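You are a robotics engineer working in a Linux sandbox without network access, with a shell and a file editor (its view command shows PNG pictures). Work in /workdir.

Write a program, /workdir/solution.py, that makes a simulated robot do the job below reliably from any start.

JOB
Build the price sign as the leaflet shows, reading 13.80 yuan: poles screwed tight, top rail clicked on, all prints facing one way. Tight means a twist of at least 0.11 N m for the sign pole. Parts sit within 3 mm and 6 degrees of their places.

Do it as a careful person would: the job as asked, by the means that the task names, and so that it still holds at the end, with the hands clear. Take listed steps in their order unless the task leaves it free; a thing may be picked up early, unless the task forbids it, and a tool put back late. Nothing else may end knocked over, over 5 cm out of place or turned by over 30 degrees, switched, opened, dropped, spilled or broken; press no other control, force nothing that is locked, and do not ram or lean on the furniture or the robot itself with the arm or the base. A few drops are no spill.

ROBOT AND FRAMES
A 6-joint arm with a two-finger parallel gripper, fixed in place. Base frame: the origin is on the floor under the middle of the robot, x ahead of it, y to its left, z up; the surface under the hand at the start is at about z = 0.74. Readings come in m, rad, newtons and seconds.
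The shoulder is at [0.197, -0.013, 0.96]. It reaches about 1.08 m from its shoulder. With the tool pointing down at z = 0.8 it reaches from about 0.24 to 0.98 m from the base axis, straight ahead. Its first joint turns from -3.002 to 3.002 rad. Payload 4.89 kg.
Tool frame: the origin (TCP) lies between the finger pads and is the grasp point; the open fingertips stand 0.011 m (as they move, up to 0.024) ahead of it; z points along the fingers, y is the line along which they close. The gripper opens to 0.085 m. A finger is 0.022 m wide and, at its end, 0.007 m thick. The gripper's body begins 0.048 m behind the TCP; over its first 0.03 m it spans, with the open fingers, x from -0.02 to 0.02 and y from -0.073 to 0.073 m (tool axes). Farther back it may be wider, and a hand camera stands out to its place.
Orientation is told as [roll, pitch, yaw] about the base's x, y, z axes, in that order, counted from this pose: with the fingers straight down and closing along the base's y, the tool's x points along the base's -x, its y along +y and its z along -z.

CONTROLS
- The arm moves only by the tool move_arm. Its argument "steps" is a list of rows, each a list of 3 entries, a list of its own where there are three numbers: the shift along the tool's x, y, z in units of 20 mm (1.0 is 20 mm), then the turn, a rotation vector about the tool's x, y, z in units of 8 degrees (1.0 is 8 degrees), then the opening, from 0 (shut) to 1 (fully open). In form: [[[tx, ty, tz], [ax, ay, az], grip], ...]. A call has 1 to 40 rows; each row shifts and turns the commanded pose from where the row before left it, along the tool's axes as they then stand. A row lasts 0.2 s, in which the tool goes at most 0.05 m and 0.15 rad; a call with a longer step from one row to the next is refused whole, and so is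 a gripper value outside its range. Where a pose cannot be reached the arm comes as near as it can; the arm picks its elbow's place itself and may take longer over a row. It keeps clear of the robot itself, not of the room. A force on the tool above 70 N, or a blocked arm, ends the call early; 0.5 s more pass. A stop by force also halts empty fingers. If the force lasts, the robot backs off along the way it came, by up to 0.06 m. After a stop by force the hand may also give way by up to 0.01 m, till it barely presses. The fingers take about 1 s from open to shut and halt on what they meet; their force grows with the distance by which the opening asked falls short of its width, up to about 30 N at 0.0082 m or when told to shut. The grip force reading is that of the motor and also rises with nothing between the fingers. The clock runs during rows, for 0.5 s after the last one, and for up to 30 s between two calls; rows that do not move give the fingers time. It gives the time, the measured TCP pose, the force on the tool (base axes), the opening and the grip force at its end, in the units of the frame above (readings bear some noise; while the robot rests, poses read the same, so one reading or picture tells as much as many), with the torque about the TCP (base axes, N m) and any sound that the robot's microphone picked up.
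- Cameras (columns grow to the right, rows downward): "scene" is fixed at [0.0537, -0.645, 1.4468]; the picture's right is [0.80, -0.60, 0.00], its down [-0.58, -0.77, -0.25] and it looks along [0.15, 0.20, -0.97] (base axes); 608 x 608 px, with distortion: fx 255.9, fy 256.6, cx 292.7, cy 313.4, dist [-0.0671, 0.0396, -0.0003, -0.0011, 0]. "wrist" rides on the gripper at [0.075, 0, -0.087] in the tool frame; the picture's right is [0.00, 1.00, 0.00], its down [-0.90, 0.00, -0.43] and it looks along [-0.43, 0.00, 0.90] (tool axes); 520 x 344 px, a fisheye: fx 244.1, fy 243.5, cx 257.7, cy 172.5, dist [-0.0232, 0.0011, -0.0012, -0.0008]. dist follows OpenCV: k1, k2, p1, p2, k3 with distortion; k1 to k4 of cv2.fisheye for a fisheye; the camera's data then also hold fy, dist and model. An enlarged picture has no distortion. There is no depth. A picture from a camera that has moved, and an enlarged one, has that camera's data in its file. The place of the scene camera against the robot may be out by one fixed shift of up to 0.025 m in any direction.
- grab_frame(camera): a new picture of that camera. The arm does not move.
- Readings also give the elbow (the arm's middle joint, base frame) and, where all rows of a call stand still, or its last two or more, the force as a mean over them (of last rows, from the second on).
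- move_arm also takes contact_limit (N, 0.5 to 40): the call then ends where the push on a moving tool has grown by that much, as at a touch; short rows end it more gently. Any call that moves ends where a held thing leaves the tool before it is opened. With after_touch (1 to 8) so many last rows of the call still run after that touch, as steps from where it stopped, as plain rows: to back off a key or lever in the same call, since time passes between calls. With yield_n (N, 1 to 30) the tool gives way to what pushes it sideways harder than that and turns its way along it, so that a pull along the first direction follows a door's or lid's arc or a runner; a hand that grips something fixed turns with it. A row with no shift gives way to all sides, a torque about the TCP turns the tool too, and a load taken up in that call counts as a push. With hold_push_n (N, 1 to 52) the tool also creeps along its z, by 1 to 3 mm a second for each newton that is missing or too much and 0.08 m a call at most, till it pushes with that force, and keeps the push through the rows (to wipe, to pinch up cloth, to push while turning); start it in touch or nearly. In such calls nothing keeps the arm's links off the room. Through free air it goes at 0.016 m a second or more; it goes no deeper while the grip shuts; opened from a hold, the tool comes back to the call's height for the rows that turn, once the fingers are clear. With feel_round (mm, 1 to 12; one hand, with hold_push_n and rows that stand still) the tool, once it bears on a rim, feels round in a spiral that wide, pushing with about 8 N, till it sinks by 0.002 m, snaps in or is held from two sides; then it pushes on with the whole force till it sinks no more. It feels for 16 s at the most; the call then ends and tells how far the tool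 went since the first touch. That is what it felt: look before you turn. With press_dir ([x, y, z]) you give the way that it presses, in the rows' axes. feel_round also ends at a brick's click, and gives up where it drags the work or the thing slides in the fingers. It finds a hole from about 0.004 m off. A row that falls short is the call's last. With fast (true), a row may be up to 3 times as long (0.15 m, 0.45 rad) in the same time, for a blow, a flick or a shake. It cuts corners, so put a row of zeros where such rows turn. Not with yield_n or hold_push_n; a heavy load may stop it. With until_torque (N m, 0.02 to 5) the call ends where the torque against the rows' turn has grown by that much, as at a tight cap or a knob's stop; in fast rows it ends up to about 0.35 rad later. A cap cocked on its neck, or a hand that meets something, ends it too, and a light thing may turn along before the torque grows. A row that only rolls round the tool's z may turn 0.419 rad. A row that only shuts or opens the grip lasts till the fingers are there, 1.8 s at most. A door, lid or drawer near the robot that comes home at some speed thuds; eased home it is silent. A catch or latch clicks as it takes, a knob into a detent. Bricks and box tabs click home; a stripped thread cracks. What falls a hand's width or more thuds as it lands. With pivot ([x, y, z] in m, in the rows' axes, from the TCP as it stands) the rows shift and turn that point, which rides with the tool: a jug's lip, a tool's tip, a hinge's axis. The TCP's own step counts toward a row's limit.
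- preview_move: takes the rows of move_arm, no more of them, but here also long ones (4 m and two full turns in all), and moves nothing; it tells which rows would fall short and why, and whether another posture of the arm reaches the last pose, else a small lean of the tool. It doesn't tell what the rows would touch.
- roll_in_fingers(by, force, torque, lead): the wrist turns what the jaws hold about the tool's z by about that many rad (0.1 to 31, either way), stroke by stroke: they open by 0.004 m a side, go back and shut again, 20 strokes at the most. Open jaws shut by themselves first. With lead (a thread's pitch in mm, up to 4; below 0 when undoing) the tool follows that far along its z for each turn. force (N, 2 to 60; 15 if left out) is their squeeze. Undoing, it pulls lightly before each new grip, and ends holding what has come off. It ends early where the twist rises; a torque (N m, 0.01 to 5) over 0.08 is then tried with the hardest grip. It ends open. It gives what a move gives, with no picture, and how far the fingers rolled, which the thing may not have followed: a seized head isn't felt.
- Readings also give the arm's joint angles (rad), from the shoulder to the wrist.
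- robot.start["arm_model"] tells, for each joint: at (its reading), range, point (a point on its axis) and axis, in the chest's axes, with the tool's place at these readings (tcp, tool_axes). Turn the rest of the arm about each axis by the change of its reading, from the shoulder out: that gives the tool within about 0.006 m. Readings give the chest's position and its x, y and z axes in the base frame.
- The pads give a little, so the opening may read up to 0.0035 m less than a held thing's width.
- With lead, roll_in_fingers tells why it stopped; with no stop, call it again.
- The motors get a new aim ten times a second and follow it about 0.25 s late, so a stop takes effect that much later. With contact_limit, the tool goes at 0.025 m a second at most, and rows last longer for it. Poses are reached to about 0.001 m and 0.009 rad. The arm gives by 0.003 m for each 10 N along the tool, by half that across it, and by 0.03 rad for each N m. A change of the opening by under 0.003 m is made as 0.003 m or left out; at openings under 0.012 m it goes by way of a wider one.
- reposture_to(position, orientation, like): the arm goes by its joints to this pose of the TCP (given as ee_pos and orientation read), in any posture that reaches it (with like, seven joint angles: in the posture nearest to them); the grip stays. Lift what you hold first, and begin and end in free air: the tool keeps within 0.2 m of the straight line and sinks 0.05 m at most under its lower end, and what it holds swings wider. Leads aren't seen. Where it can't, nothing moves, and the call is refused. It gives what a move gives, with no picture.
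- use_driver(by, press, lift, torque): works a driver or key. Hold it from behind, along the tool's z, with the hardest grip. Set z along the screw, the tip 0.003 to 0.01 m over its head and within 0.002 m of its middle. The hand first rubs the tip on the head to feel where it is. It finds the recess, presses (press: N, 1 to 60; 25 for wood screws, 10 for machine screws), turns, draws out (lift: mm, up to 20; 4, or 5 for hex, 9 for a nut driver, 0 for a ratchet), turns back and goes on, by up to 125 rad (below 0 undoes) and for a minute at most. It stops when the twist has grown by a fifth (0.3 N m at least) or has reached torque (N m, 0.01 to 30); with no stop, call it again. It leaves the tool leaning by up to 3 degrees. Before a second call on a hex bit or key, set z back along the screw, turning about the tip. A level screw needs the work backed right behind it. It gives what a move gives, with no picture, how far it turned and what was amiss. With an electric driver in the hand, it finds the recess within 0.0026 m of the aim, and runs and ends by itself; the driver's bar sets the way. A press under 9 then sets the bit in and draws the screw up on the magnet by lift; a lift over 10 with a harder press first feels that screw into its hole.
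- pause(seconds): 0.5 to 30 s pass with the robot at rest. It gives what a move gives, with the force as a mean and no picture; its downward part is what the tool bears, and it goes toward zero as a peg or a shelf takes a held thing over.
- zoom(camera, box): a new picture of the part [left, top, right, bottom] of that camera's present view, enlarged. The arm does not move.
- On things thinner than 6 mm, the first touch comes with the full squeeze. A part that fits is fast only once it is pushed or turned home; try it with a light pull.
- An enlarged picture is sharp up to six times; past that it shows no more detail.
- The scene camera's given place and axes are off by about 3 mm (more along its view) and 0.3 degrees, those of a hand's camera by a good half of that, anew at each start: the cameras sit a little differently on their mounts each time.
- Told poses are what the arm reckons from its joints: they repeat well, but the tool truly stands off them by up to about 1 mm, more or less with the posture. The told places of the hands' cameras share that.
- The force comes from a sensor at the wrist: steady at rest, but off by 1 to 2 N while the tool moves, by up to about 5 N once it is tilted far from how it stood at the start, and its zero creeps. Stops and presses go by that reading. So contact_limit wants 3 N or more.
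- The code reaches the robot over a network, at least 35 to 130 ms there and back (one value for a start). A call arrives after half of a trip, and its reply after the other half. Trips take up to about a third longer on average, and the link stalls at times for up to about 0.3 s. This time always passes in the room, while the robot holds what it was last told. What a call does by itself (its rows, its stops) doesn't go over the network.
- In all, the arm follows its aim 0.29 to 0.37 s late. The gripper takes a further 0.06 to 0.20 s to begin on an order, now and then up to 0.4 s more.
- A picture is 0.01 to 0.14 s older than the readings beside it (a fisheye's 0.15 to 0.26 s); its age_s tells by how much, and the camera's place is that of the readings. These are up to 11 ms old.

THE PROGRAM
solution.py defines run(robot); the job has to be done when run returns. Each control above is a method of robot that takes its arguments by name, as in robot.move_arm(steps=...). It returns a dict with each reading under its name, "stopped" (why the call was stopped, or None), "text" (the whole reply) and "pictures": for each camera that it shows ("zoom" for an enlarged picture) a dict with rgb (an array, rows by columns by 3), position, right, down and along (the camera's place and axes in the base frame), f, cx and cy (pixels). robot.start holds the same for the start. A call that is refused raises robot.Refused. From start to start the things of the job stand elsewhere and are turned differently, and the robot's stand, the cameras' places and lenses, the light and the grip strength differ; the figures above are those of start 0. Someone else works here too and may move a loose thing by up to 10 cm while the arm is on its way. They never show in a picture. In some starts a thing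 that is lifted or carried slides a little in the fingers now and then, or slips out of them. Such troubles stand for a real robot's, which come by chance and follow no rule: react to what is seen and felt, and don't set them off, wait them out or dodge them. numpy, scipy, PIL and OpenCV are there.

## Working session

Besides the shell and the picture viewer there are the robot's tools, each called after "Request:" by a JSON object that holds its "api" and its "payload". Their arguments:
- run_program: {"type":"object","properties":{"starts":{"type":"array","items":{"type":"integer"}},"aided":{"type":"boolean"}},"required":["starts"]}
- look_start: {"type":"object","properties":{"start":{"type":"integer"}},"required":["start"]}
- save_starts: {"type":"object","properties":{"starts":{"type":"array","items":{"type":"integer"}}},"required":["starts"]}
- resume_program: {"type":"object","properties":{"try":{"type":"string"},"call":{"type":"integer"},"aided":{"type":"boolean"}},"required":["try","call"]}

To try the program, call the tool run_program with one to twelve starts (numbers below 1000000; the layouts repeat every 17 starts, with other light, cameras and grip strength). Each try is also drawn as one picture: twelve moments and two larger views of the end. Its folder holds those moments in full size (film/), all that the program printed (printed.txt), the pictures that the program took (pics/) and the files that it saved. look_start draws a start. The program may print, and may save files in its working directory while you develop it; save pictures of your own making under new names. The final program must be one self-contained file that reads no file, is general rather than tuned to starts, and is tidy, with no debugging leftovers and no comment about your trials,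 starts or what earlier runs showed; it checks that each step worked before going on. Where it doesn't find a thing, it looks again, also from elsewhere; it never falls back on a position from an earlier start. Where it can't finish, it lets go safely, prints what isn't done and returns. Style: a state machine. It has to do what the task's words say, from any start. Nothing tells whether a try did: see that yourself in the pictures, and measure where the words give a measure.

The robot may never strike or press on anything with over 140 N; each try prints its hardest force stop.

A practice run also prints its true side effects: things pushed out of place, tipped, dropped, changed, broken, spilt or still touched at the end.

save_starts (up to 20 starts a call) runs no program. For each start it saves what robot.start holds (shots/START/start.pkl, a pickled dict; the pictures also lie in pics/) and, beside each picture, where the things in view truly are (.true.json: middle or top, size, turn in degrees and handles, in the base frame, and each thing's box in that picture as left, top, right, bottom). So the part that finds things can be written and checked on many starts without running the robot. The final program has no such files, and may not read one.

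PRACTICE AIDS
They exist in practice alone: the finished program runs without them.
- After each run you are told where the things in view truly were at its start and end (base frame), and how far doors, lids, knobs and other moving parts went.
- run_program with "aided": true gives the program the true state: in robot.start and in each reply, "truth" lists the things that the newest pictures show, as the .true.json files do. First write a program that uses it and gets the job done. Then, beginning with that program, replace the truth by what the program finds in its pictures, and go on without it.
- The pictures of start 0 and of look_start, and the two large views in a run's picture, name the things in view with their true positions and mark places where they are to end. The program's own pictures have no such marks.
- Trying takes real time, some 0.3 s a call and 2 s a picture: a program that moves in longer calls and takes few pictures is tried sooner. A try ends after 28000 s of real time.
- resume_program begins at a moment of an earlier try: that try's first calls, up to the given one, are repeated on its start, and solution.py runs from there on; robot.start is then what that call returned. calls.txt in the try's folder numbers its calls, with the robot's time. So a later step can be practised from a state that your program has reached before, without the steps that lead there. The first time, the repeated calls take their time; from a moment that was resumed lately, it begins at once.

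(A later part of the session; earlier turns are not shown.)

View /workdir/runs/041_start120/film.png

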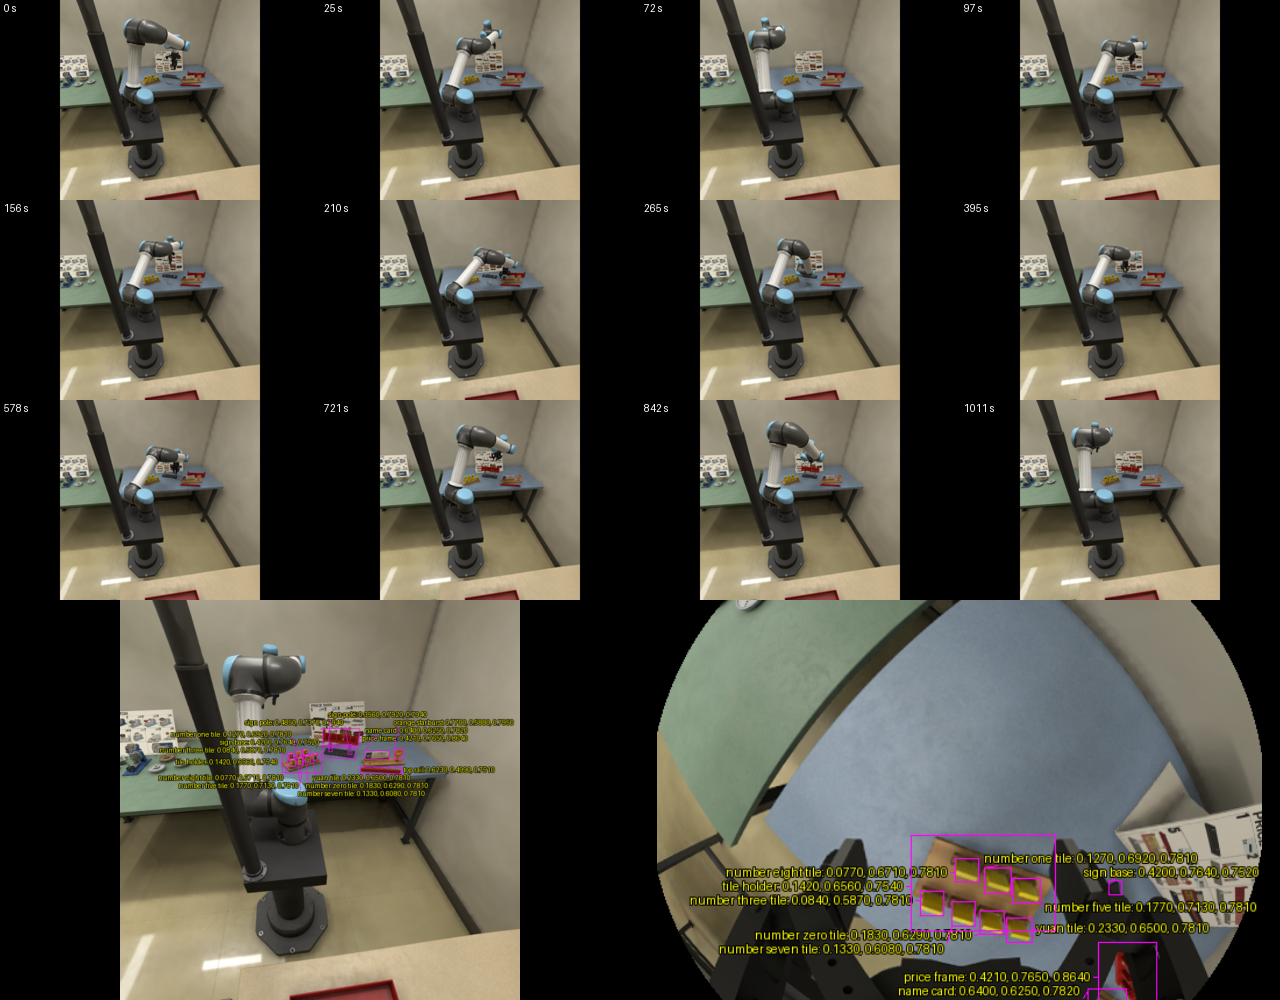

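View /workdir/runs/041_start112/film.png

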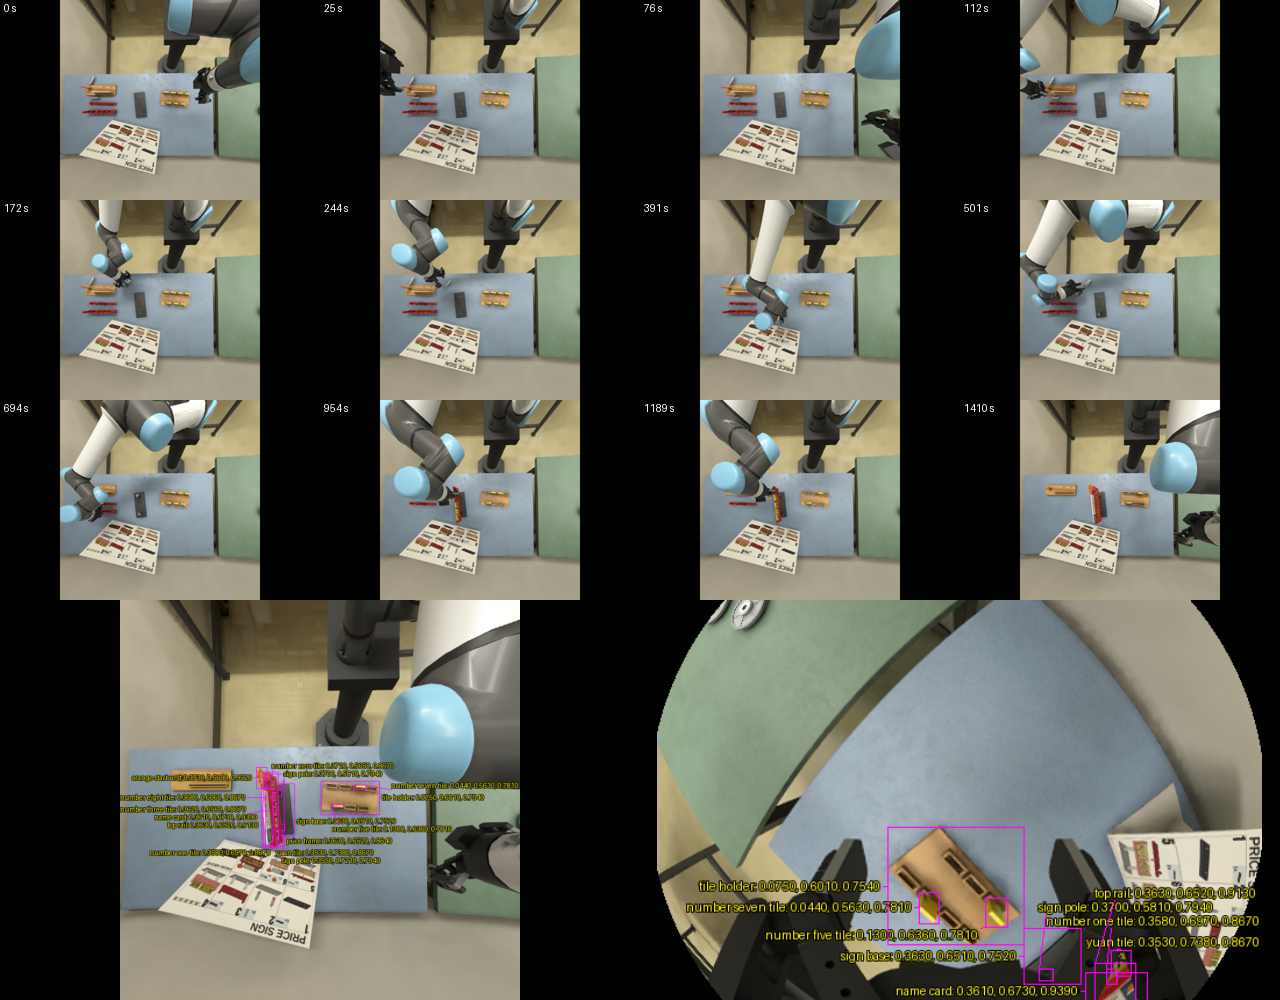

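```bash
cd /workdir; ls runs/041_start120/pics/*.png | tail -14; tail -30 runs/041_start120/calls.txt | cut -c1-150; cat dev/fm.py; cat dev/clean.py; cat dev/t_y.py; ls runs/041_start112/pics/*.png | tail -4
```

```text
runs/041_start120/pics/448_zoom.png
runs/041_start120/pics/452_zoom.png
runs/041_start120/pics/457_zoom.png
runs/041_start120/pics/461_zoom.png
runs/041_start120/pics/465_zoom.png
runs/041_start120/pics/469_zoom.png
runs/041_start120/pics/473_zoom.png
runs/041_start120/pics/477_zoom.png
runs/041_start120/pics/481_zoom.png
runs/041_start120/pics/485_zoom.png
runs/041_start120/pics/490_zoom.png
runs/041_start120/pics/494_zoom.png
runs/041_start120/pics/498_zoom.png
runs/041_start120/pics/502_zoom.png
437 968.2 s move_arm
438 969.3 s pause
439 969.4 s zoom
440 970.1 s preview_move
441 974.8 s move_arm
442 975.9 s pause
443 976.0 s zoom
444 976.1 s preview_move
445 980.0 s move_arm
446 981.1 s pause
447 981.2 s zoom
448 983.1 s preview_move
449 985.8 s move_arm
450 986.9 s pause
451 987.0 s zoom
452 987.1 s preview_move
453 991.0 s move_arm
454 992.1 s pause
455 992.2 s zoom
456 993.1 s preview_move
457 997.9 s move_arm
458 999.0 s pause
459 999.0 s zoom
460 999.2 s preview_move
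461 1003.8 s move_arm
462 1004.9 s pause
463 1005.0 s zoom
464 1005.9 s preview_move
465 1008.9 s move_arm
466 1011.0 s move_arm
import sys,glob,cv2,numpy as np
run=sorted(glob.glob('/workdir/runs/'+sys.argv[1]+'*'))[0]; size=int(sys.argv[2]); cols=int(sys.argv[3]); ims=[]
for a in sys.argv[4:]:
    if a[0]=='p': f=glob.glob(f'{run}/pics/{int(a[1:]):03d}_*.png')[0]
    elif a[0]=='m': f=sorted(glob.glob(f'{run}/film/*.png'))[int(a[1:])]
    else: f=(glob.glob(f'{run}/f{int(a):03d}.jpg')+glob.glob(f'{run}/*/f{int(a):03d}.jpg'))[0]
    im=cv2.imread(f); n=max(1,im.shape[1]//im.shape[0]) if a[0] not in 'pm' else 1
    for x in np.array_split(im,n,1):
        x=cv2.resize(x,(size,size*x.shape[0]//x.shape[1]),interpolation=cv2.INTER_AREA); cv2.putText(x,a,(3,16),0,0.55,(0,255,255),2); ims.append(x)
W=np.zeros((size*((len(ims)+cols-1)//cols),size*cols,3),np.uint8)
for k,x in enumerate(ims): W[k//cols*size:k//cols*size+x.shape[0],k%cols*size:(k%cols+1)*size]=x[:size]
cv2.imwrite('/workdir/pics/m.png',W)
exec(open('/workdir/dev/rp.py').read())
class Replay:
    def __init__(s,run,n,discover=True):
        s.run='/workdir/runs/'+run; start=pickle.load(open(f'/workdir/shots/{n}/start.pkl','rb'))
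        rb=type('R',(),dict(start=start,Refused=Exception))(); s.arm=Arm(rb); s.sc=sc=Scene(s.arm)
        s.calls=[int(l.split()[0]) for l in open(s.run+'/calls.txt') if 'zoom' in l or 'grab' in l]
        s.ids=sorted(int(os.path.basename(f).split('_')[0]) for f in glob.glob(s.run+'/pics/*.png') if not os.path.basename(f).startswith('000'))
        k=next(i for i in range(3,30) if s.calls[i+1]-s.calls[i]==3 and s.calls[i+2]-s.calls[i+1]==3)
        vs=[s.view(i,0.085) for i in s.ids[:k]]; sc.table=Table(vs,sc.inside); s.sharp=vs[3:]
        print('cal',calibrate([s.view(i,g) for i,g in zip(s.ids[k:k+3],(0.085,0.045,0.012))]))
        if discover: sc.discover(s.sharp)
    def view(s,i,gap):
        e=s.sc.eyes; v=View(loadpic(glob.glob(f'{s.run}/pics/{i:03d}_*.png')[0]),e.camera)
        v.tool,v.gap=v.told@inv(e.mount),gap; v.hand=[Thing(hand_shape(round(gap/MM)),v.tool)]; return v
exec(open('/workdir/dev/clean.py').read())
def sign(sc,x,y,yaw,closed):
    base=sc.named('base'); base.shape=STAND; base.T=flat(x,y,TABLE,yaw*DEG); sc.parts=[p for p in sc.parts if p.shape is not POLE]
    fr=sc.named('frame'); fr.T=base.T@at(0,0,82); fr.on=base
    tiles=[p for p in sc.parts if p.shape is TILE][:5]
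    for t,x,g in zip(tiles,SLOTS,PRICE): t.T=fr.T@at(x,0,15.6); t.on=fr; t.legend=g
    if closed: fr.shape=CLOSED_FRAME; sc.parts=[p for p in sc.parts if p.shape is not RAIL]
    return base,fr,tiles
def show(name,f): print(name,SN[f.shape],'%.2f %.2f %.2f'%(f.share,f.merit,f.firm),f.count,apply(f.T,f.shape.middle)*1000,'%.1f'%(heading(f.T[:3,0])/DEG),f.T[2,:3])
if __name__=='__main__':
  R=Replay('036_start101',101); sc=R.sc; base,fr,tiles=sign(sc,0.501,0.495,-26.3,False)
  vs=[R.view(410,0.026),R.view(414,0.026)]
  sc.shift(fr,fit_part(fr,flipped(FRAME,fr.T,EZ),vs,sc.others(fr)).T); t=tiles[4]
  print('with frame flipped: tile check',sc.settle(t,vs),apart(t.T,fr.T@at(87.1,0,15.6)))
  R=Replay('036_start104',104); sc=R.sc; base,fr,tiles=sign(sc,0.4645,0.4535,-9,True); c=sc.named('name card'); c.on=fr
  for ids in ((603,607),(611,615),(619,623)):
    vs=[R.view(i,0.022) for i in ids]; c.T=fr.T@at(-21.7,0,86.4)
    print(sc.settle(fr,vs),sc.settle(c,vs),fr.T[2,:3]/DEG); E=inv(fr.T@at(-21.7,0,86.4))@c.T; print('  foot',E[:3,3]*1000,'mid',(apply(E,CARD.middle)-CARD.middle)*1000,turn_vector(E[:3,:3])/DEG)
runs/041_start112/pics/703_zoom.png
runs/041_start112/pics/708_zoom.png
runs/041_start112/pics/712_zoom.png
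runs/041_start112/pics/716_zoom.png
```

Request:
{"api": "save_starts", "payload": {"starts": [112,120,114,115,117]}}

```text
shots/112: start.pkl, pics/000_scene.true.json, pics/000_wrist.true.json
shots/120: start.pkl, pics/000_scene.true.json, pics/000_wrist.true.json
shots/114: start.pkl, pics/000_scene.true.json, pics/000_wrist.true.json
shots/115: start.pkl, pics/000_scene.true.json, pics/000_wrist.true.json
shots/117: start.pkl, pics/000_scene.true.json, pics/000_wrist.true.json
```

```bash
cd /workdir; ls runs/041_start120/pics/*.png | tail -30 | xargs -n1 basename | tr '\n' ' '; python3 dev/fm.py 041_start120 380 4 p444 p448 p452 p457 p461 p465 p469 p473 p477 p481 p485 p490 p494 p498 p502
```

```text
382_zoom.png 386_zoom.png 391_zoom.png 395_zoom.png 399_zoom.png 403_zoom.png 407_zoom.png 411_zoom.png 415_zoom.png 419_zoom.png 424_zoom.png 428_zoom.png 432_zoom.png 436_zoom.png 440_zoom.png 444_zoom.png 448_zoom.png 452_zoom.png 457_zoom.png 461_zoom.png 465_zoom.png 469_zoom.png 473_zoom.png 477_zoom.png 481_zoom.png 485_zoom.png 490_zoom.png 494_zoom.png 498_zoom.png 502_zoom.png 
```

View /workdir/pics/m.png

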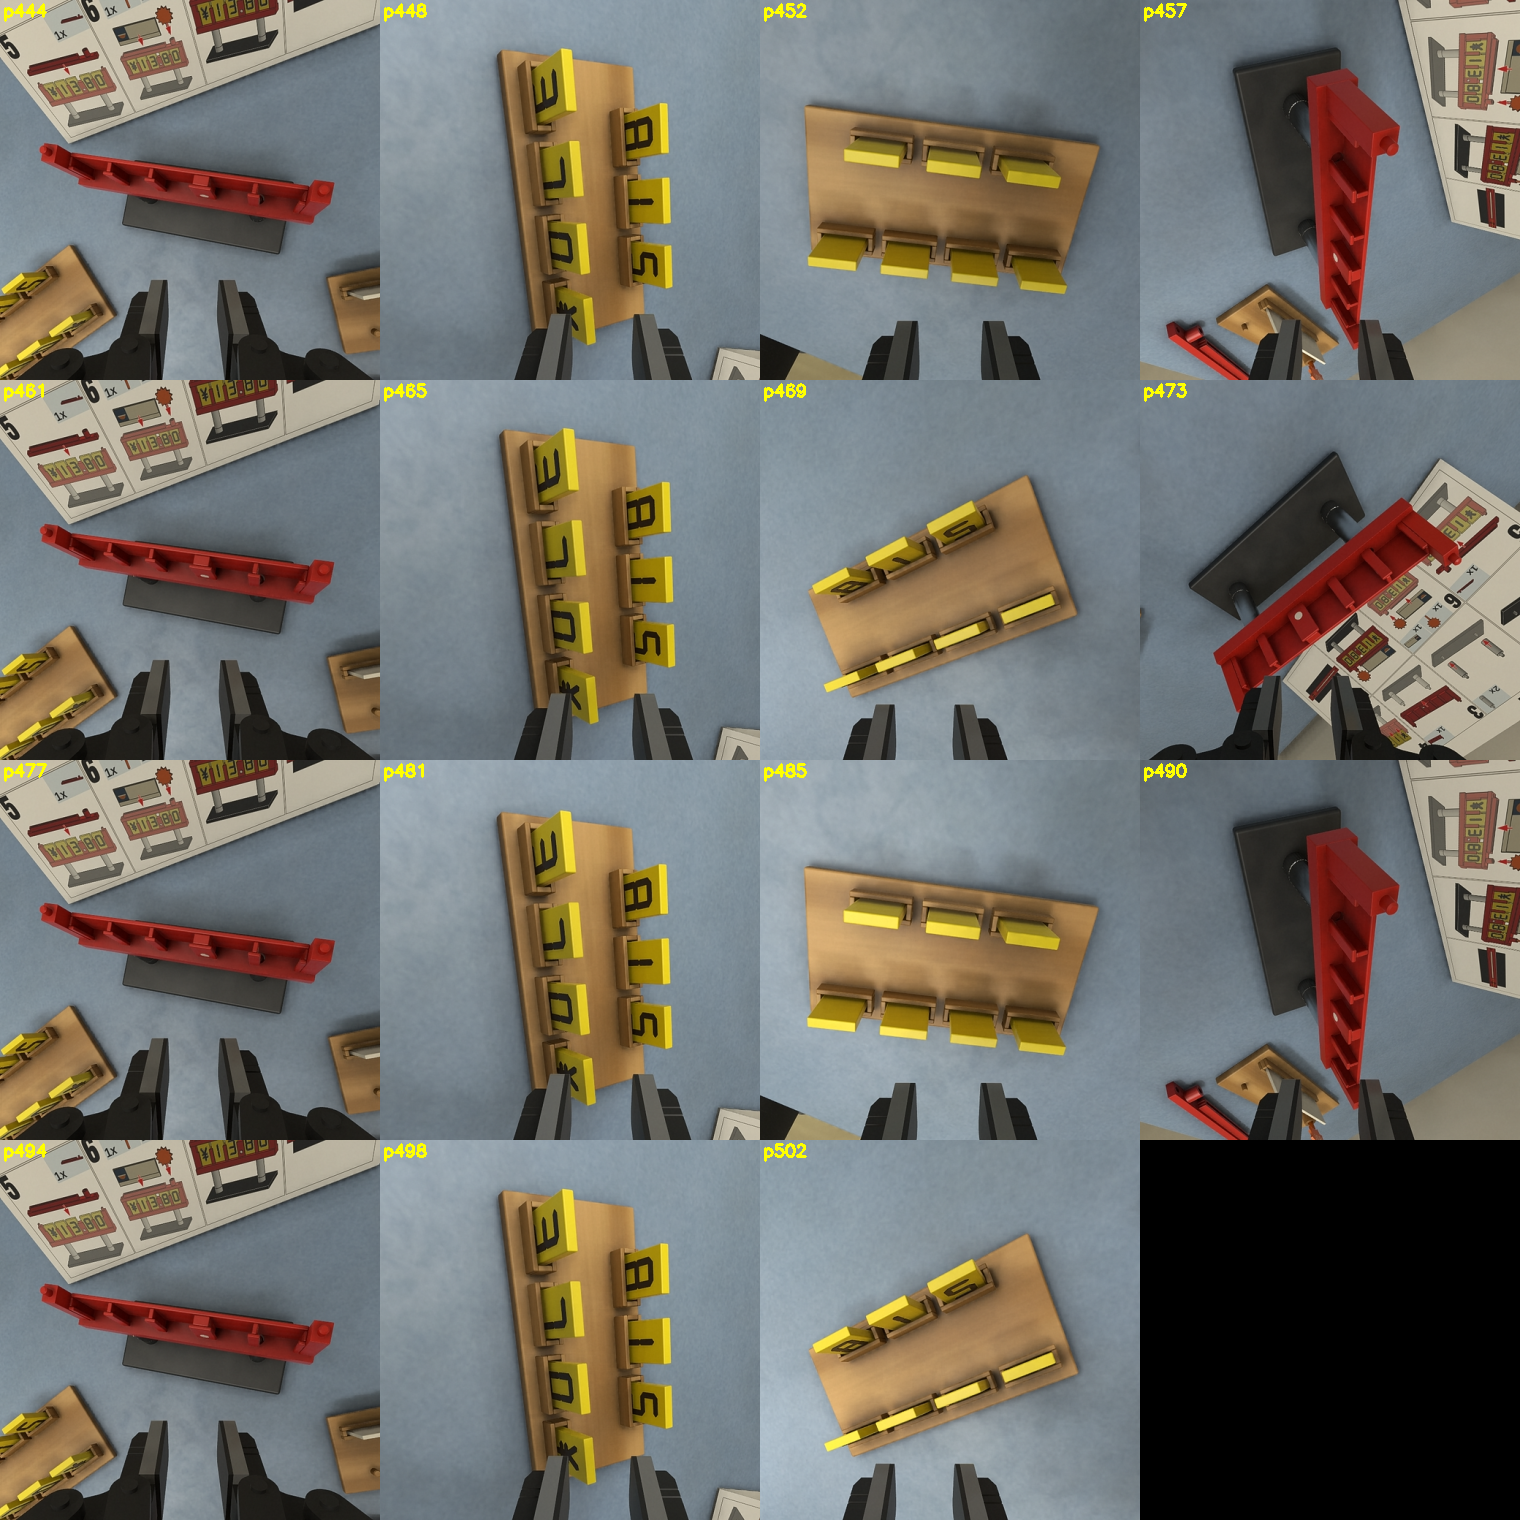

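View /workdir/runs/041_start112/pics/712_zoom.png

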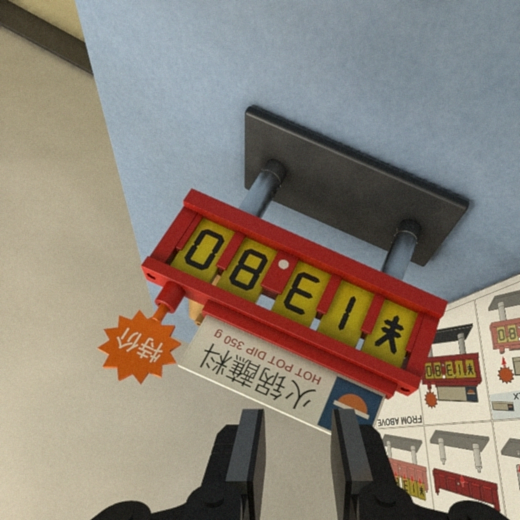

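```bash
cd /workdir; cat src/g_eyes.py; cat src/k_hand.py
```

```text
# ---------------------------------------------------------------- looking

class Eyes:
    """The wrist camera, and the choice of places from which it looks."""

    def __init__(self, arm):
        self.arm, self.robot = arm, arm.robot
        self.camera = Camera()
        self.lens = View(self.robot.start["pictures"]["wrist"], self.camera)
        self.mounts = []
        self.mount = inv(arm.pose) @ self.lens.told

    def _view(self, picture):
        view = View(picture, self.camera)
        if len(self.mounts) < 8:
            self.mounts.append(inv(self.arm.pose) @ view.told)
            self.mount = between(self.mount, self.mounts[-1], 1 / len(self.mounts))
        view.tool, view.gap = view.told @ inv(self.mount), self.arm.gap
        self.arm.aim = between(self.arm.aim, view.tool, 0.6)
        view.hand = [Thing(hand_shape(round(view.gap / MM)), view.tool)]
        if self.arm.load is not None:
            view.load = [Thing(self.arm.load.shape, view.tool @ self.arm.load.T)]
        return view

    def wide(self):
        self.arm.settle()
        return self._view(self.robot.grab_frame(camera="wrist")["pictures"]["wrist"])

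    def close(self, pts, margin=0.01):
        """An enlarged picture of the space round some points."""
        self.arm.settle()
        pts = (np.atleast_2d(pts)[:, None] + margin * np.vstack([np.eye(3), -np.eye(3)])).reshape(-1, 3)
        c = apply(inv(self.arm.pose @ self.mount), pts)
        c[:, 2] = np.maximum(c[:, 2], 0.6 * np.linalg.norm(c[:, :2], axis=1))
        uv = np.clip(self.lens.pixels(c), 0, self.lens.size)
        lo = np.minimum(np.floor(uv.min(0)), self.lens.size - 20)
        hi = np.maximum(np.ceil(uv.max(0)), lo + 20)
        return self._view(self.robot.zoom(camera="wrist", box=[int(v) for v in (*lo, *hi)])["pictures"]["zoom"])

    def stances(self, obstacles, pts, distance, lean, unlike=(), but=(), side=None):
        """Postures from which the wrist camera sees the points, best first.

        lean is the wanted angle from the vertical and side, if given, the wanted heading from the points.
        """
        centre = (pts.min(0) + pts.max(0)) / 2
        now = self.arm.joints
        sight = pose(turn(EY * -14 * DEG), self.mount[:3, 3])
        found = []
        for tilt, count in ((0, 1), (18, 6), (33, 10), (47, 12), (60, 12)):
            for az in np.arange(count) * 2 * math.pi / count:
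                out = level(az) * math.sin(tilt * DEG) + EZ * math.cos(tilt * DEG)
                cost = abs(tilt * DEG - lean) * 4
                if side is not None:
                    cost += 3 * abs(wrap(az - side)) if tilt else 6
                for view in unlike:
                    cost += 5 * math.exp(-np.linalg.norm(unit(view.pose[:3, 3] - centre) - out) / 0.35)
                for spin in np.arange(8) * math.pi / 4:
                    T = pose(axes(-out, level(az + spin)), centre + out * distance) @ inv(sight)
                    q = obstacles.posture(T, 0.1)
                    if q is not None:
                        same = sum(math.exp(-apart(T, view.tool)[1] / 0.7) for view in unlike)
                        found.append((cost + 2 * same + 0.45 * np.abs(q - now) @ (2, 1, 1, 1, 1, 0.6), out, q))
        heap = [(cost, i, False) for i, (cost, _, _) in enumerate(found)]
        heapq.heapify(heap)
        while heap:
            cost, i, checked = heapq.heappop(heap)
            _, out, q = found[i]
            if checked:
                yield q
            elif obstacles.room(q, self.arm.gap, self.arm.load) > 0.03:
                screens = [thing for thing in obstacles.things if thing not in but]
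                heapq.heappush(heap, (cost + 12 * hidden(centre + out * distance, pts, screens).mean(), i, True))


# ---------------------------------------------------------------- taking and placing

class Hand:
    """Picks parts up and puts them in place, under the eye of the wrist camera.

    While the fingers are among things, way_out is the pose to draw back to and opening the one that has room there.
    """

    LIFT = 0.045

    def __init__(self, scene):
        self.scene, self.arm, self.eyes = scene, scene.arm, scene.eyes
        self.part, self.grasp = None, None
        self.way_out, self.opening = None, Arm.WIDEST
        self.unladen = self.arm.force

    def come_to(self, T):
        obstacles = self.scene.obstacles()
        q = obstacles.posture(T)
        if q is None or not self.scene.go([q], obstacles):
            raise Trouble("there is no clear way to where the hand should go")

    def approach(self, part, hold, look=True):
        """Bring the open fingers round a part, looking once more on the way."""
        arm, G = self.arm, hold.grasp.G
        part.T = hold.T
        arm.grip(hold.opening)
        self.come_to(part.T @ G @ pose(p=-Hold.BACK * EZ))
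        if look:
            view = self.eyes.close(part.corners, 0.012)
            give = np.array([1.2 * MM, 1.2 * MM, 0.5 * MM, DEG, DEG, 1.5 * DEG])
            fit = Fit(part.shape, part.T, [view], give, pose(None, part.middle), self.scene.others(part), 4 * MM)
            if not trusted(fit):
                raise Trouble(f"the {part.name} is no longer where it was")
            self.scene.shift(part, fit.T)
            self.unladen = arm.force
        self.way_out, self.opening = arm.aim, hold.opening
        arm.move(part.T @ G @ pose(p=-0.03 * EZ))
        if not arm.line(part.T @ G, 0.005, contact_limit=7) and apart(arm.aim, part.T @ G)[0] > 2.5 * MM:
            raise Trouble(f"the fingers met something on the way to the {part.name}")

    def grip(self, part, hold, look=True):
        arm = self.arm
        self.approach(part, hold, look)
        arm.grip(0)
        self.part, self.grasp = part, hold.grasp
        if not self.holding or arm.gap > hold.grasp.width + 3 * MM:
            self.part = None
            raise Trouble(f"the fingers did not close on the {part.name}")
        arm.load = Thing(part.shape, inv(arm.aim) @ part.T)
        part.on, part.absent = None, True

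    @property
    def holding(self):
        return self.part is not None and self.arm.gap > max(1.5 * MM, self.grasp.width - 5 * MM)

    def ease_out(self, carrier):
        """Raise the held part a little, and put it back if the weight tells that its carrier comes along."""
        arm, start = self.arm, self.arm.aim
        arm.move(shifted(start, 0.005 * EZ), 0.002)
        arm.settle()
        if (self.unladen - arm.force)[2] > (1.9 if self.part.shape is RAIL else 1.2):
            arm.move(start, 0.002)
            self.let_go(self.opening, carrier)
            raise Trouble(f"the {carrier.name} comes up with the part")

    def lift(self):
        """Raise the held part, on a slant if something hangs over it."""
        arm, obstacles = self.arm, self.scene.obstacles()

        def room(way):
            tools = [shifted(arm.aim, way * s) for s in np.linspace(0.1, 1, 10)]
            if obstacles.straight(arm.aim, tools[-1]) is None:
                return -1.0
            return min(min(obstacles.hand(T, arm.gap), obstacles.blocks(T @ arm.load.T, *arm.load.shape.blocks, table=False))
                       for T in tools)

        way = self.LIFT * EZ
        if room(way) < -MM:
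            ways = [way] + [way + r * level(k * math.pi / 4) for r in (0.015, 0.035) for k in range(8)]
            way = max(ways, key=lambda w: min(room(w), 3 * MM) - 0.04 * np.linalg.norm(w[:2]))
        self.way_out = shifted(arm.aim, way)
        arm.move(self.way_out, 0.008)
        self.way_out = None

    def inspect(self, more=()):
        """See how the part sits in the fingers; more is a set of points to be had in the same picture."""
        arm, load, others = self.arm, self.arm.load, self.scene.others()
        corners = apply(arm.aim @ load.T, load.shape.corners)

        def fitted(view, slide, swing, give, askew=0.5):
            pads = view.tool @ at(0, 0, 12)
            down = -pads[2, :3] * (1, 0, 1)
            move = pose(turn(EY * swing * DEG), (down * slide[0] + np.cross(down, EY) * slide[1]) * MM)
            give = (give * MM, 0.4 * MM, give * MM, askew * DEG, 2 * give * DEG, askew * DEG)
            guess, reach = pads @ move @ inv(pads) @ view.tool @ load.T, max(5 * MM, askew * DEG * load.shape.radius)
            return Fit(load.shape, guess, [view], give, pads, others, reach)

        for margin, slides, swings in ((0.015, ((0, 0), (7, 0), (14, 0), (3, 6), (3, -6)), (0, 9, -9, 20, -20)),
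                                       (0.05, ((0, 0), (10, 0)), (32, -32, 46, -46, 60, -60, 75, -75, 90, -90))):
            view = self.eyes.close(np.vstack([corners, *more]), margin)
            view.load = []
            fit = fitted(view, (0, 0), 0, 1.5)
            if fit.share < 0.85 or fit.firm < 0.75:
                fits = [fitted(view, slide, swing, 4) for slide in slides for swing in swings]
                fits += [fitted(view, (0, 0), 0, 2, askew) for askew in (3, 6) if not trusted(fit)]
                fit = max([fit] + fits, key=lambda f: (f.merit + f.firm + 0.12 * (f is fit)) * min(1, f.count / 20))
            if trusted(fit):
                load.T = inv(view.tool) @ fit.T
                view.load = [Thing(load.shape, fit.T)]
                return view
        raise Trouble(f"the {self.part.name} is not in the fingers as it should be")

    def tool_for(self, T, up=0.0):
        return shifted(T, up * EZ) @ inv(self.arm.load.T)

    def peek(self, place, up):
        """The tool pose near the hover from which the camera sees most of the carrier round the place."""
        arm, obstacles, hover, carrier = self.arm, self.scene.obstacles(), self.tool_for(place.T, up), place.carrier
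        pts = apply(carrier.T, carrier.shape.samples[0])
        pts = pts[np.linalg.norm(pts - place.T[:3, 3], axis=1) < max(0.05, self.part.shape.radius)]
        best, lens = (-np.inf, hover), self.eyes.lens
        for r, a in [(0, 0)] + list(itertools.product((0.03, 0.055), np.arange(8) * math.pi / 4)):
            tool = shifted(hover, r * level(a + heading(hover[:3, 1])))
            way = obstacles.straight(hover, tool)
            if way and (r == 0 or min(obstacles.room(q, arm.gap, arm.load) for q in way) > 3 * MM):
                eye = tool @ self.eyes.mount
                screens = [Thing(hand_shape(round(arm.gap / MM)), tool), Thing(arm.load.shape, tool @ arm.load.T), carrier]
                seen = ~hidden(eye[:3, 3], pts, screens) & lens.within(lens.pixels(apply(inv(eye), pts)))
                best = max(best, (math.sqrt(seen.mean()) - 2 * r, tool), key=lambda b: b[0])
        return best[1], pts

    def line_up(self, place):
        """Hold the part over its place, a little aside if it would hide it, and see both in one picture."""
        carrier, up = place.carrier, place.entry + 0.014
        if carrier is None:
            self.arm.move(self.tool_for(place.T, up))
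            self.inspect()
            return
        tool, pts = self.peek(place, up)
        self.arm.move(tool)
        view = self.inspect([pts])
        give = np.array([MM, MM, 0.5 * MM, 0.3 * DEG, 0.3 * DEG, 0.5 * DEG])
        fit = Fit(carrier.shape, carrier.T, [view], give, pose(None, carrier.middle), self.scene.others(carrier), 4 * MM)
        if trusted(fit) or (fit.firm > 0.5 and fit.count > 30 and apart(fit.T, carrier.T)[0] < 1.2 * MM):
            self.scene.shift(carrier, fit.T)
        elif fit.expected > 25:
            raise Trouble(f"the {carrier.name} is no longer where it was")

    def height(self, place):
        return float((self.arm.pose @ self.arm.load.T)[2, 3] - place.T[2, 3])

    def lower(self, place):
        """Let the held part down; where it stays on a rim, press, then feel round. True once it stands on the bottom."""
        arm = self.arm
        for way in ({}, {"feel_round": 3}, None):
            touched = not arm.line(shifted(arm.aim, -(self.height(place) + place.rest) * EZ), 0.002, contact_limit=4)
            if self.height(place) < place.rest or place.carrier is None or way is None:
                return place.carrier is None or touched and self.height(place) < place.rest
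            arm.press(8, **way)

    def seat(self, place):
        """Bring the held part to a place and into it."""
        arm = self.arm
        self.come_to(self.tool_for(place.T, place.entry + 0.03))
        for _ in range(3):
            self.line_up(place)
            slid, swung = apart(inv(arm.load.T), self.grasp.G)
            if slid > 6 * MM or swung > 12 * DEG:
                raise Trouble(f"the {self.part.name} has shifted in the fingers")
            self.way_out = self.tool_for(place.T, place.entry + 0.02)
            arm.move(self.tool_for(place.T, place.entry + 0.012))
            arm.move(self.tool_for(place.T, place.entry + 0.005), 0.004)
            if self.lower(place):
                return
            arm.move(shifted(arm.aim, (place.entry + 0.012 - self.height(place)) * EZ), 0.005)
        raise Trouble(f"the {self.part.name} does not go into its place")

    def drag(self, part, hold, way):
        """Draw a part along a way with the shut fingertips on top of it."""
        arm, tool = self.arm, part.T @ hold.grasp.G
        arm.grip(0)
        self.come_to(tool @ pose(p=-Hold.BACK * EZ))
        self.way_out, self.opening = arm.aim, 0
        arm.move(shifted(tool, 0.01 * EZ), 0.01)
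        arm.line(shifted(tool, -0.004 * EZ), 0.002, contact_limit=4)
        arm.press(6, way)
        part.T, part.on, self.way_out = shifted(part.T, way), None, shifted(self.way_out, way)
        self.withdraw()

    def click(self):
        """Press the held part down, harder and harder. True once it has clicked."""
        for force in (20, 35, 52):
            if not self.arm.clicked:
                self.arm.press(force)
        return self.arm.clicked

    def let_go(self, opening, on=None):
        """Open the fingers and draw them back."""
        arm, part = self.arm, self.part
        part.T, part.on, part.absent = arm.aim @ arm.load.T, on, False
        self.part = arm.load = None
        self.way_out, self.opening = arm.aim @ pose(p=-Hold.BACK * EZ), opening
        self.withdraw()

    def withdraw(self):
        """Get the hand out from among the things, with the part if it holds one."""
        arm, way_out = self.arm, self.way_out
        if self.part is not None and not self.holding:
            part, T = self.part, arm.aim @ arm.load.T
            part.T = shifted(T, min(0.0, 0.012 - lowest(part.shape, T)) * EZ)
            self.part = arm.load = None
        elif self.part is None and way_out is not None:
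            arm.grip(self.opening)
        self.way_out = None
        if way_out is not None:
            arm.move(way_out, 0.01)

    def set_aside(self):
        """Lay the held part down on a bare spot by touch, however it sits in the fingers."""
        arm, part = self.arm, self.part
        obstacles, high = self.scene.obstacles(), 2 * part.shape.radius + 0.03
        tools = (pose(turn(EZ * k * math.pi / 3) @ arm.aim[:3, :3], spot + high * EZ)
                 for spot in self.scene.bare_spots(part.shape.radius + 0.08, arm.aim[:3, 3])[:12] for k in (0, 1, -1, 2, -2, 3))
        ways = (obstacles.straight(T, shifted(T, (0.02 - high) * EZ)) for T in tools)
        if self.scene.go((way[0] for way in ways if way), obstacles):
            high = arm.aim[2, 3] - TABLE
        arm.line(shifted(arm.aim, (0.02 - high) * EZ), 0.005, contact_limit=5)
        self.let_go(min(Arm.WIDEST, arm.gap + 0.02))
        part.absent = True
```

```bash
cd /workdir; cat src/f_arm.py; cat dev/rp.py | head -60; grep -n "move_arm\|preview" runs/041_start114/calls.txt | wc -l; head -5 runs/041_start114/calls.txt
```

```text
# ---------------------------------------------------------------- the arm

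class Trouble(Exception):
    """A step did not go as planned."""


class Arm:
    """The robot's moves, given as tool poses in the base frame. load is the held thing, posed in tool axes."""

    WIDEST = 0.085

    def __init__(self, robot):
        self.robot = robot
        self.kin = Kinematics(robot.start)
        self.reading = robot.start
        self.aim = self.pose
        self.opening = min(self.WIDEST, self.gap)
        self.settled, self.clicked = True, False
        self.load = None

    @property
    def pose(self):
        R = Rotation.from_euler("xyz", self.reading["orientation"]).as_matrix() @ DOWN
        return pose(R, self.reading["ee_pos"])

    @property
    def joints(self):
        q = self.kin.joints(self.aim)
        return np.array(self.reading["joint angles"])[[0, 1, 3, 4, 5, 6]] if q is None else q

    @property
    def gap(self):
        return self.reading["finger_gap"]

    @property
    def force(self):
        return np.array(self.reading["ft_force"])

    def _heed(self, reading):
        self.reading, self.settled = reading, False
        self.clicked |= re.search("heard:.*(snap|click)", reading["text"]) is not None
        if "left the tool" in (reading["stopped"] or ""):
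            self.aim = self.pose
            raise Trouble("the part slipped out of the fingers")

    def _rows(self, path):
        steps = [inv(A) @ B for A, B in zip([self.aim] + path, path)]
        return [[(step[:3, 3] / 0.02).tolist(), (turn_vector(step[:3, :3]) / (8 * DEG)).tolist(),
                 self.opening / self.WIDEST] for step in steps]

    def blocked(self, postures):
        """For each leg of a way through postures, whether the robot itself is in the way: (anywhere, at its end)."""
        qs, n = [self.joints] + list(postures), min(20, 39 // len(postures))
        path = [self.kin.tool(a + (b - a) * (i + 1) / n) for a, b in zip(qs, qs[1:]) for i in range(n)]
        try:
            text = self.robot.preview_move(steps=self._rows(path))["text"]
        except self.robot.Refused:
            return [(True, False)] * len(postures)
        short = [int(row) - 1 for row in re.findall(r"\d+", text.split("(")[0])]
        return [(any(row // n == leg for row in short), (leg + 1) * n - 1 in short) for leg in range(len(postures))]

    def follow(self, path, **options):
        """Go through the poses, one row each. False if the arm was stopped or fell short."""
        for first in range(0, len(path), 40):
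            piece = path[first:first + 40]
            rows, self.aim = self._rows(piece), piece[-1]
            self._heed(self.robot.move_arm(steps=rows, **options))
            if self.reading["stopped"] or "out of reach" in self.reading["text"] or apart(self.aim, self.pose)[0] > 0.012:
                self.aim = self.pose
                return False
        return True

    def line(self, T, step=0.02, **options):
        A, (d, a) = self.aim, apart(self.aim, T)
        n = int(max(d / step, a / 0.1)) + 1
        if self.follow([between(A, T, (i + 1) / n) for i in range(n)], **options):
            return True
        if "on the row's line" in self.reading["text"]:
            self.aim = between(A, T, (self.pose - A)[:3, 3] @ (T - A)[:3, 3] / d ** 2)
        return False

    def move(self, T, step=0.02):
        """A straight move that must get through."""
        if not self.line(T, step):
            raise Trouble("the arm was stopped on its way")

    def travel(self, postures):
        """Go through postures, turning the joints evenly and easing in and out."""
        qs = [self.joints] + list(postures)
        fine = [qs[0]] + [a + (b - a) * i / 30 for a, b in zip(qs, qs[1:]) for i in range(1, 31)]
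        tools = [self.kin.tool(q) for q in fine]
        steps = [apart(A, B) for A, B in zip(tools, tools[1:])]
        speed = 1.0 if self.load is None else 0.7
        length = np.cumsum([0] + [max(d / 0.042, a / 0.13) / speed + 1e-9 for d, a in steps])
        n = int(length[-1]) + 4
        pace = np.minimum(1, np.minimum(np.arange(1, n + 1), np.arange(n, 0, -1)) / 3)
        marks = np.cumsum(pace) / pace.sum() * length[-1]
        path = np.column_stack([np.interp(marks, length, column) for column in np.array(fine).T])
        if not self.follow([self.kin.tool(q) for q in path]):
            raise Trouble("the arm was stopped on its way")

    def grip(self, opening):
        self.opening = float(np.clip(opening, 0, self.WIDEST))
        self.follow([self.aim] * 2)

    def press(self, force, way=(0, 0, 0), **options):
        """Push straight down with a force, sliding along a way if one is given, and ease off again."""
        down, rows = (-self.aim[2, :3]).tolist(), 5 + int(np.linalg.norm(way) / 0.0025)
        path = [shifted(self.aim, np.multiply(way, s)) for s in np.linspace(0, 1, rows)]
        self.follow(path, hold_push_n=force, press_dir=down, **options)
        self.follow([self.aim] * 5, hold_push_n=2, press_dir=down)
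        self.aim = self.pose

    def screw(self, torque):
        """Screw in what stands between the fingers. True once the twist has risen to the torque."""
        self._heed(self.robot.roll_in_fingers(by=25, force=15, torque=torque, lead=1.25))
        self.aim, self.opening = self.pose, self.gap
        return "rose to the torque" in self.reading["text"]

    def unscrew(self):
        self._heed(self.robot.roll_in_fingers(by=-5, force=30, torque=0.5, lead=-1.25))
        self.aim, self.opening = self.pose, self.gap

    def settle(self):
        if not self.settled:
            self._heed(self.robot.pause(seconds=0.5))
            self.settled = True
exec(open('/workdir/dev/lib.py').read())
import os
np.set_printoptions(precision=2,suppress=True,linewidth=200)
KIN=Kinematics(pickle.load(open('/workdir/shots/18/start.pkl','rb')))
_LENS=pickle.load(open('/workdir/shots/18/start.pkl','rb'))['pictures']['wrist']
SN={globals()[n]:n for n in 'CLOSED_FRAME BASE STAND POLE FRAME TILE RAIL CARD STAR TILE_HOLDER CARD_HOLDER LEAFLET'.split()}
def snaps(run,tag=None):
    run=sorted(glob.glob('/workdir/runs/'+run+'*'))[0] if not run.startswith('/') else run
    f=open(run+'/snaps.pkl','rb'); out=[]
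    while True:
        try: d=pickle.load(f)
        except EOFError: return out
        d['run']=run
        if tag in (None,d['tag']): out.append(d)
@functools.lru_cache(None)
def _pics(run):
    calls=[int(m) for m in re.findall(r'\[(\d+)\] (?:zoom|grab_frame)',open(run+'/log.txt').read())]
    fs=sorted((f for f in glob.glob(run+'/pics/*.png') if not os.path.basename(f).startswith('000')),key=lambda f:int(os.path.basename(f).split('_')[0]))
    return dict(zip(calls,fs))
def picfile(run,call): return _pics(run)[call]
class FakeArm(Arm):
    def __init__(s): pass
    gap=0; pose=property(lambda s:s.aim)
def scene(d,pics=True):
    sc=Scene.__new__(Scene); G=globals()
    sc.parts=[Part(n,G[s],T.copy()) for n,s,T,*_ in d['parts']]
    pl=lambda p:p and Place(None if p[0] is None else sc.parts[p[0]],p[1],p[2]/MM,p[3]/MM)
    for p,(n,s,T,on,leg,ab,home) in zip(sc.parts,d['parts']): p.on=None if on is None else sc.parts[on]; p.legend=leg; p.absent=ab; p.home=pl(home)
    t=sc.table=Table.__new__(Table); t.T,t.half,t.walls=d['table']
    a=sc.arm=FakeArm(); a.kin=KIN; a.aim=d['aim']; a.gap=a.opening=d['gap']; a.load=d['load'] and Thing(G[d['load'][0]],d['load'][1])
    e=sc.eyes=Eyes.__new__(Eyes); e.arm=a; e.camera=Camera(); e.camera.fix=d['fix']; e.camera.tint=d['tint']; e.mount=d['mount']; e.lens=View(_LENS,e.camera)
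    sc.views=[]; sc.truth=[]
    for call,tool,gap,load,truth in d['views'] if pics else ():
        v=View(loadpic(picfile(d['run'],call)),e.camera); v.tool,v.gap=tool,gap
        v.hand=[Thing(hand_shape(round(gap/MM)),tool)]; v.load=[Thing(G[s],T) for s,T in load]; sc.views.append(v); sc.truth=truth or sc.truth
    sc.goal=pl(d['goal']); sc.part=None if d['part'] is None else sc.parts[d['part']]
    return sc
_TN={BASE:'sign base',STAND:'sign base',FRAME:'price frame',CLOSED_FRAME:'price frame',CARD:'name card',STAR:'starburst',POLE:'pole',RAIL:'top rail',TILE:' tile',TILE_HOLDER:'tile holder',CARD_HOLDER:'card holder'}
def terr(shape,T,truth):
    m=apply(T,{STAND:BASE,CLOSED_FRAME:FRAME}.get(shape,shape).middle); c=[t for t in truth if _TN.get(shape,'?') in t['name']]
    if not c: return None
    t=min(c,key=lambda t:np.linalg.norm(t['centre']-m)); tilt=math.acos(np.clip(abs(T[2,2]),-1,1))/DEG
    return np.linalg.norm(m-t['centre'])*1000,abs(tilt-min(t['tilt'],180-t['tilt']))
def why(ob,g,T,lift):
    tool=T@g.G; before=shifted(tool,-0.045*tool[:3,2]); q=ob.posture(tool)
    if tool[2,2]>-0.25: return 'flat'
    if q is None: return 'reach' if KIN.joints(tool) is None else 'posture'
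    ways=ob.straight(before,tool),ob.straight(tool,shifted(tool,lift*EZ))
    if None in ways: return 'straight'
    if min(ob.arm(q) for q in (ways[0][0],q,ways[1][-1]))<0.006: return 'links'
    if ob.hand(tool,g.width)<0.0004: return 'hand'
    return 'open' if Hold(ob,g,T,lift).cost is None else 'OK'
354
1 2.0 s move_arm
2 3.7 s move_arm
3 4.7 s pause
4 4.8 s grab_frame
5 8.0 s move_arm
```

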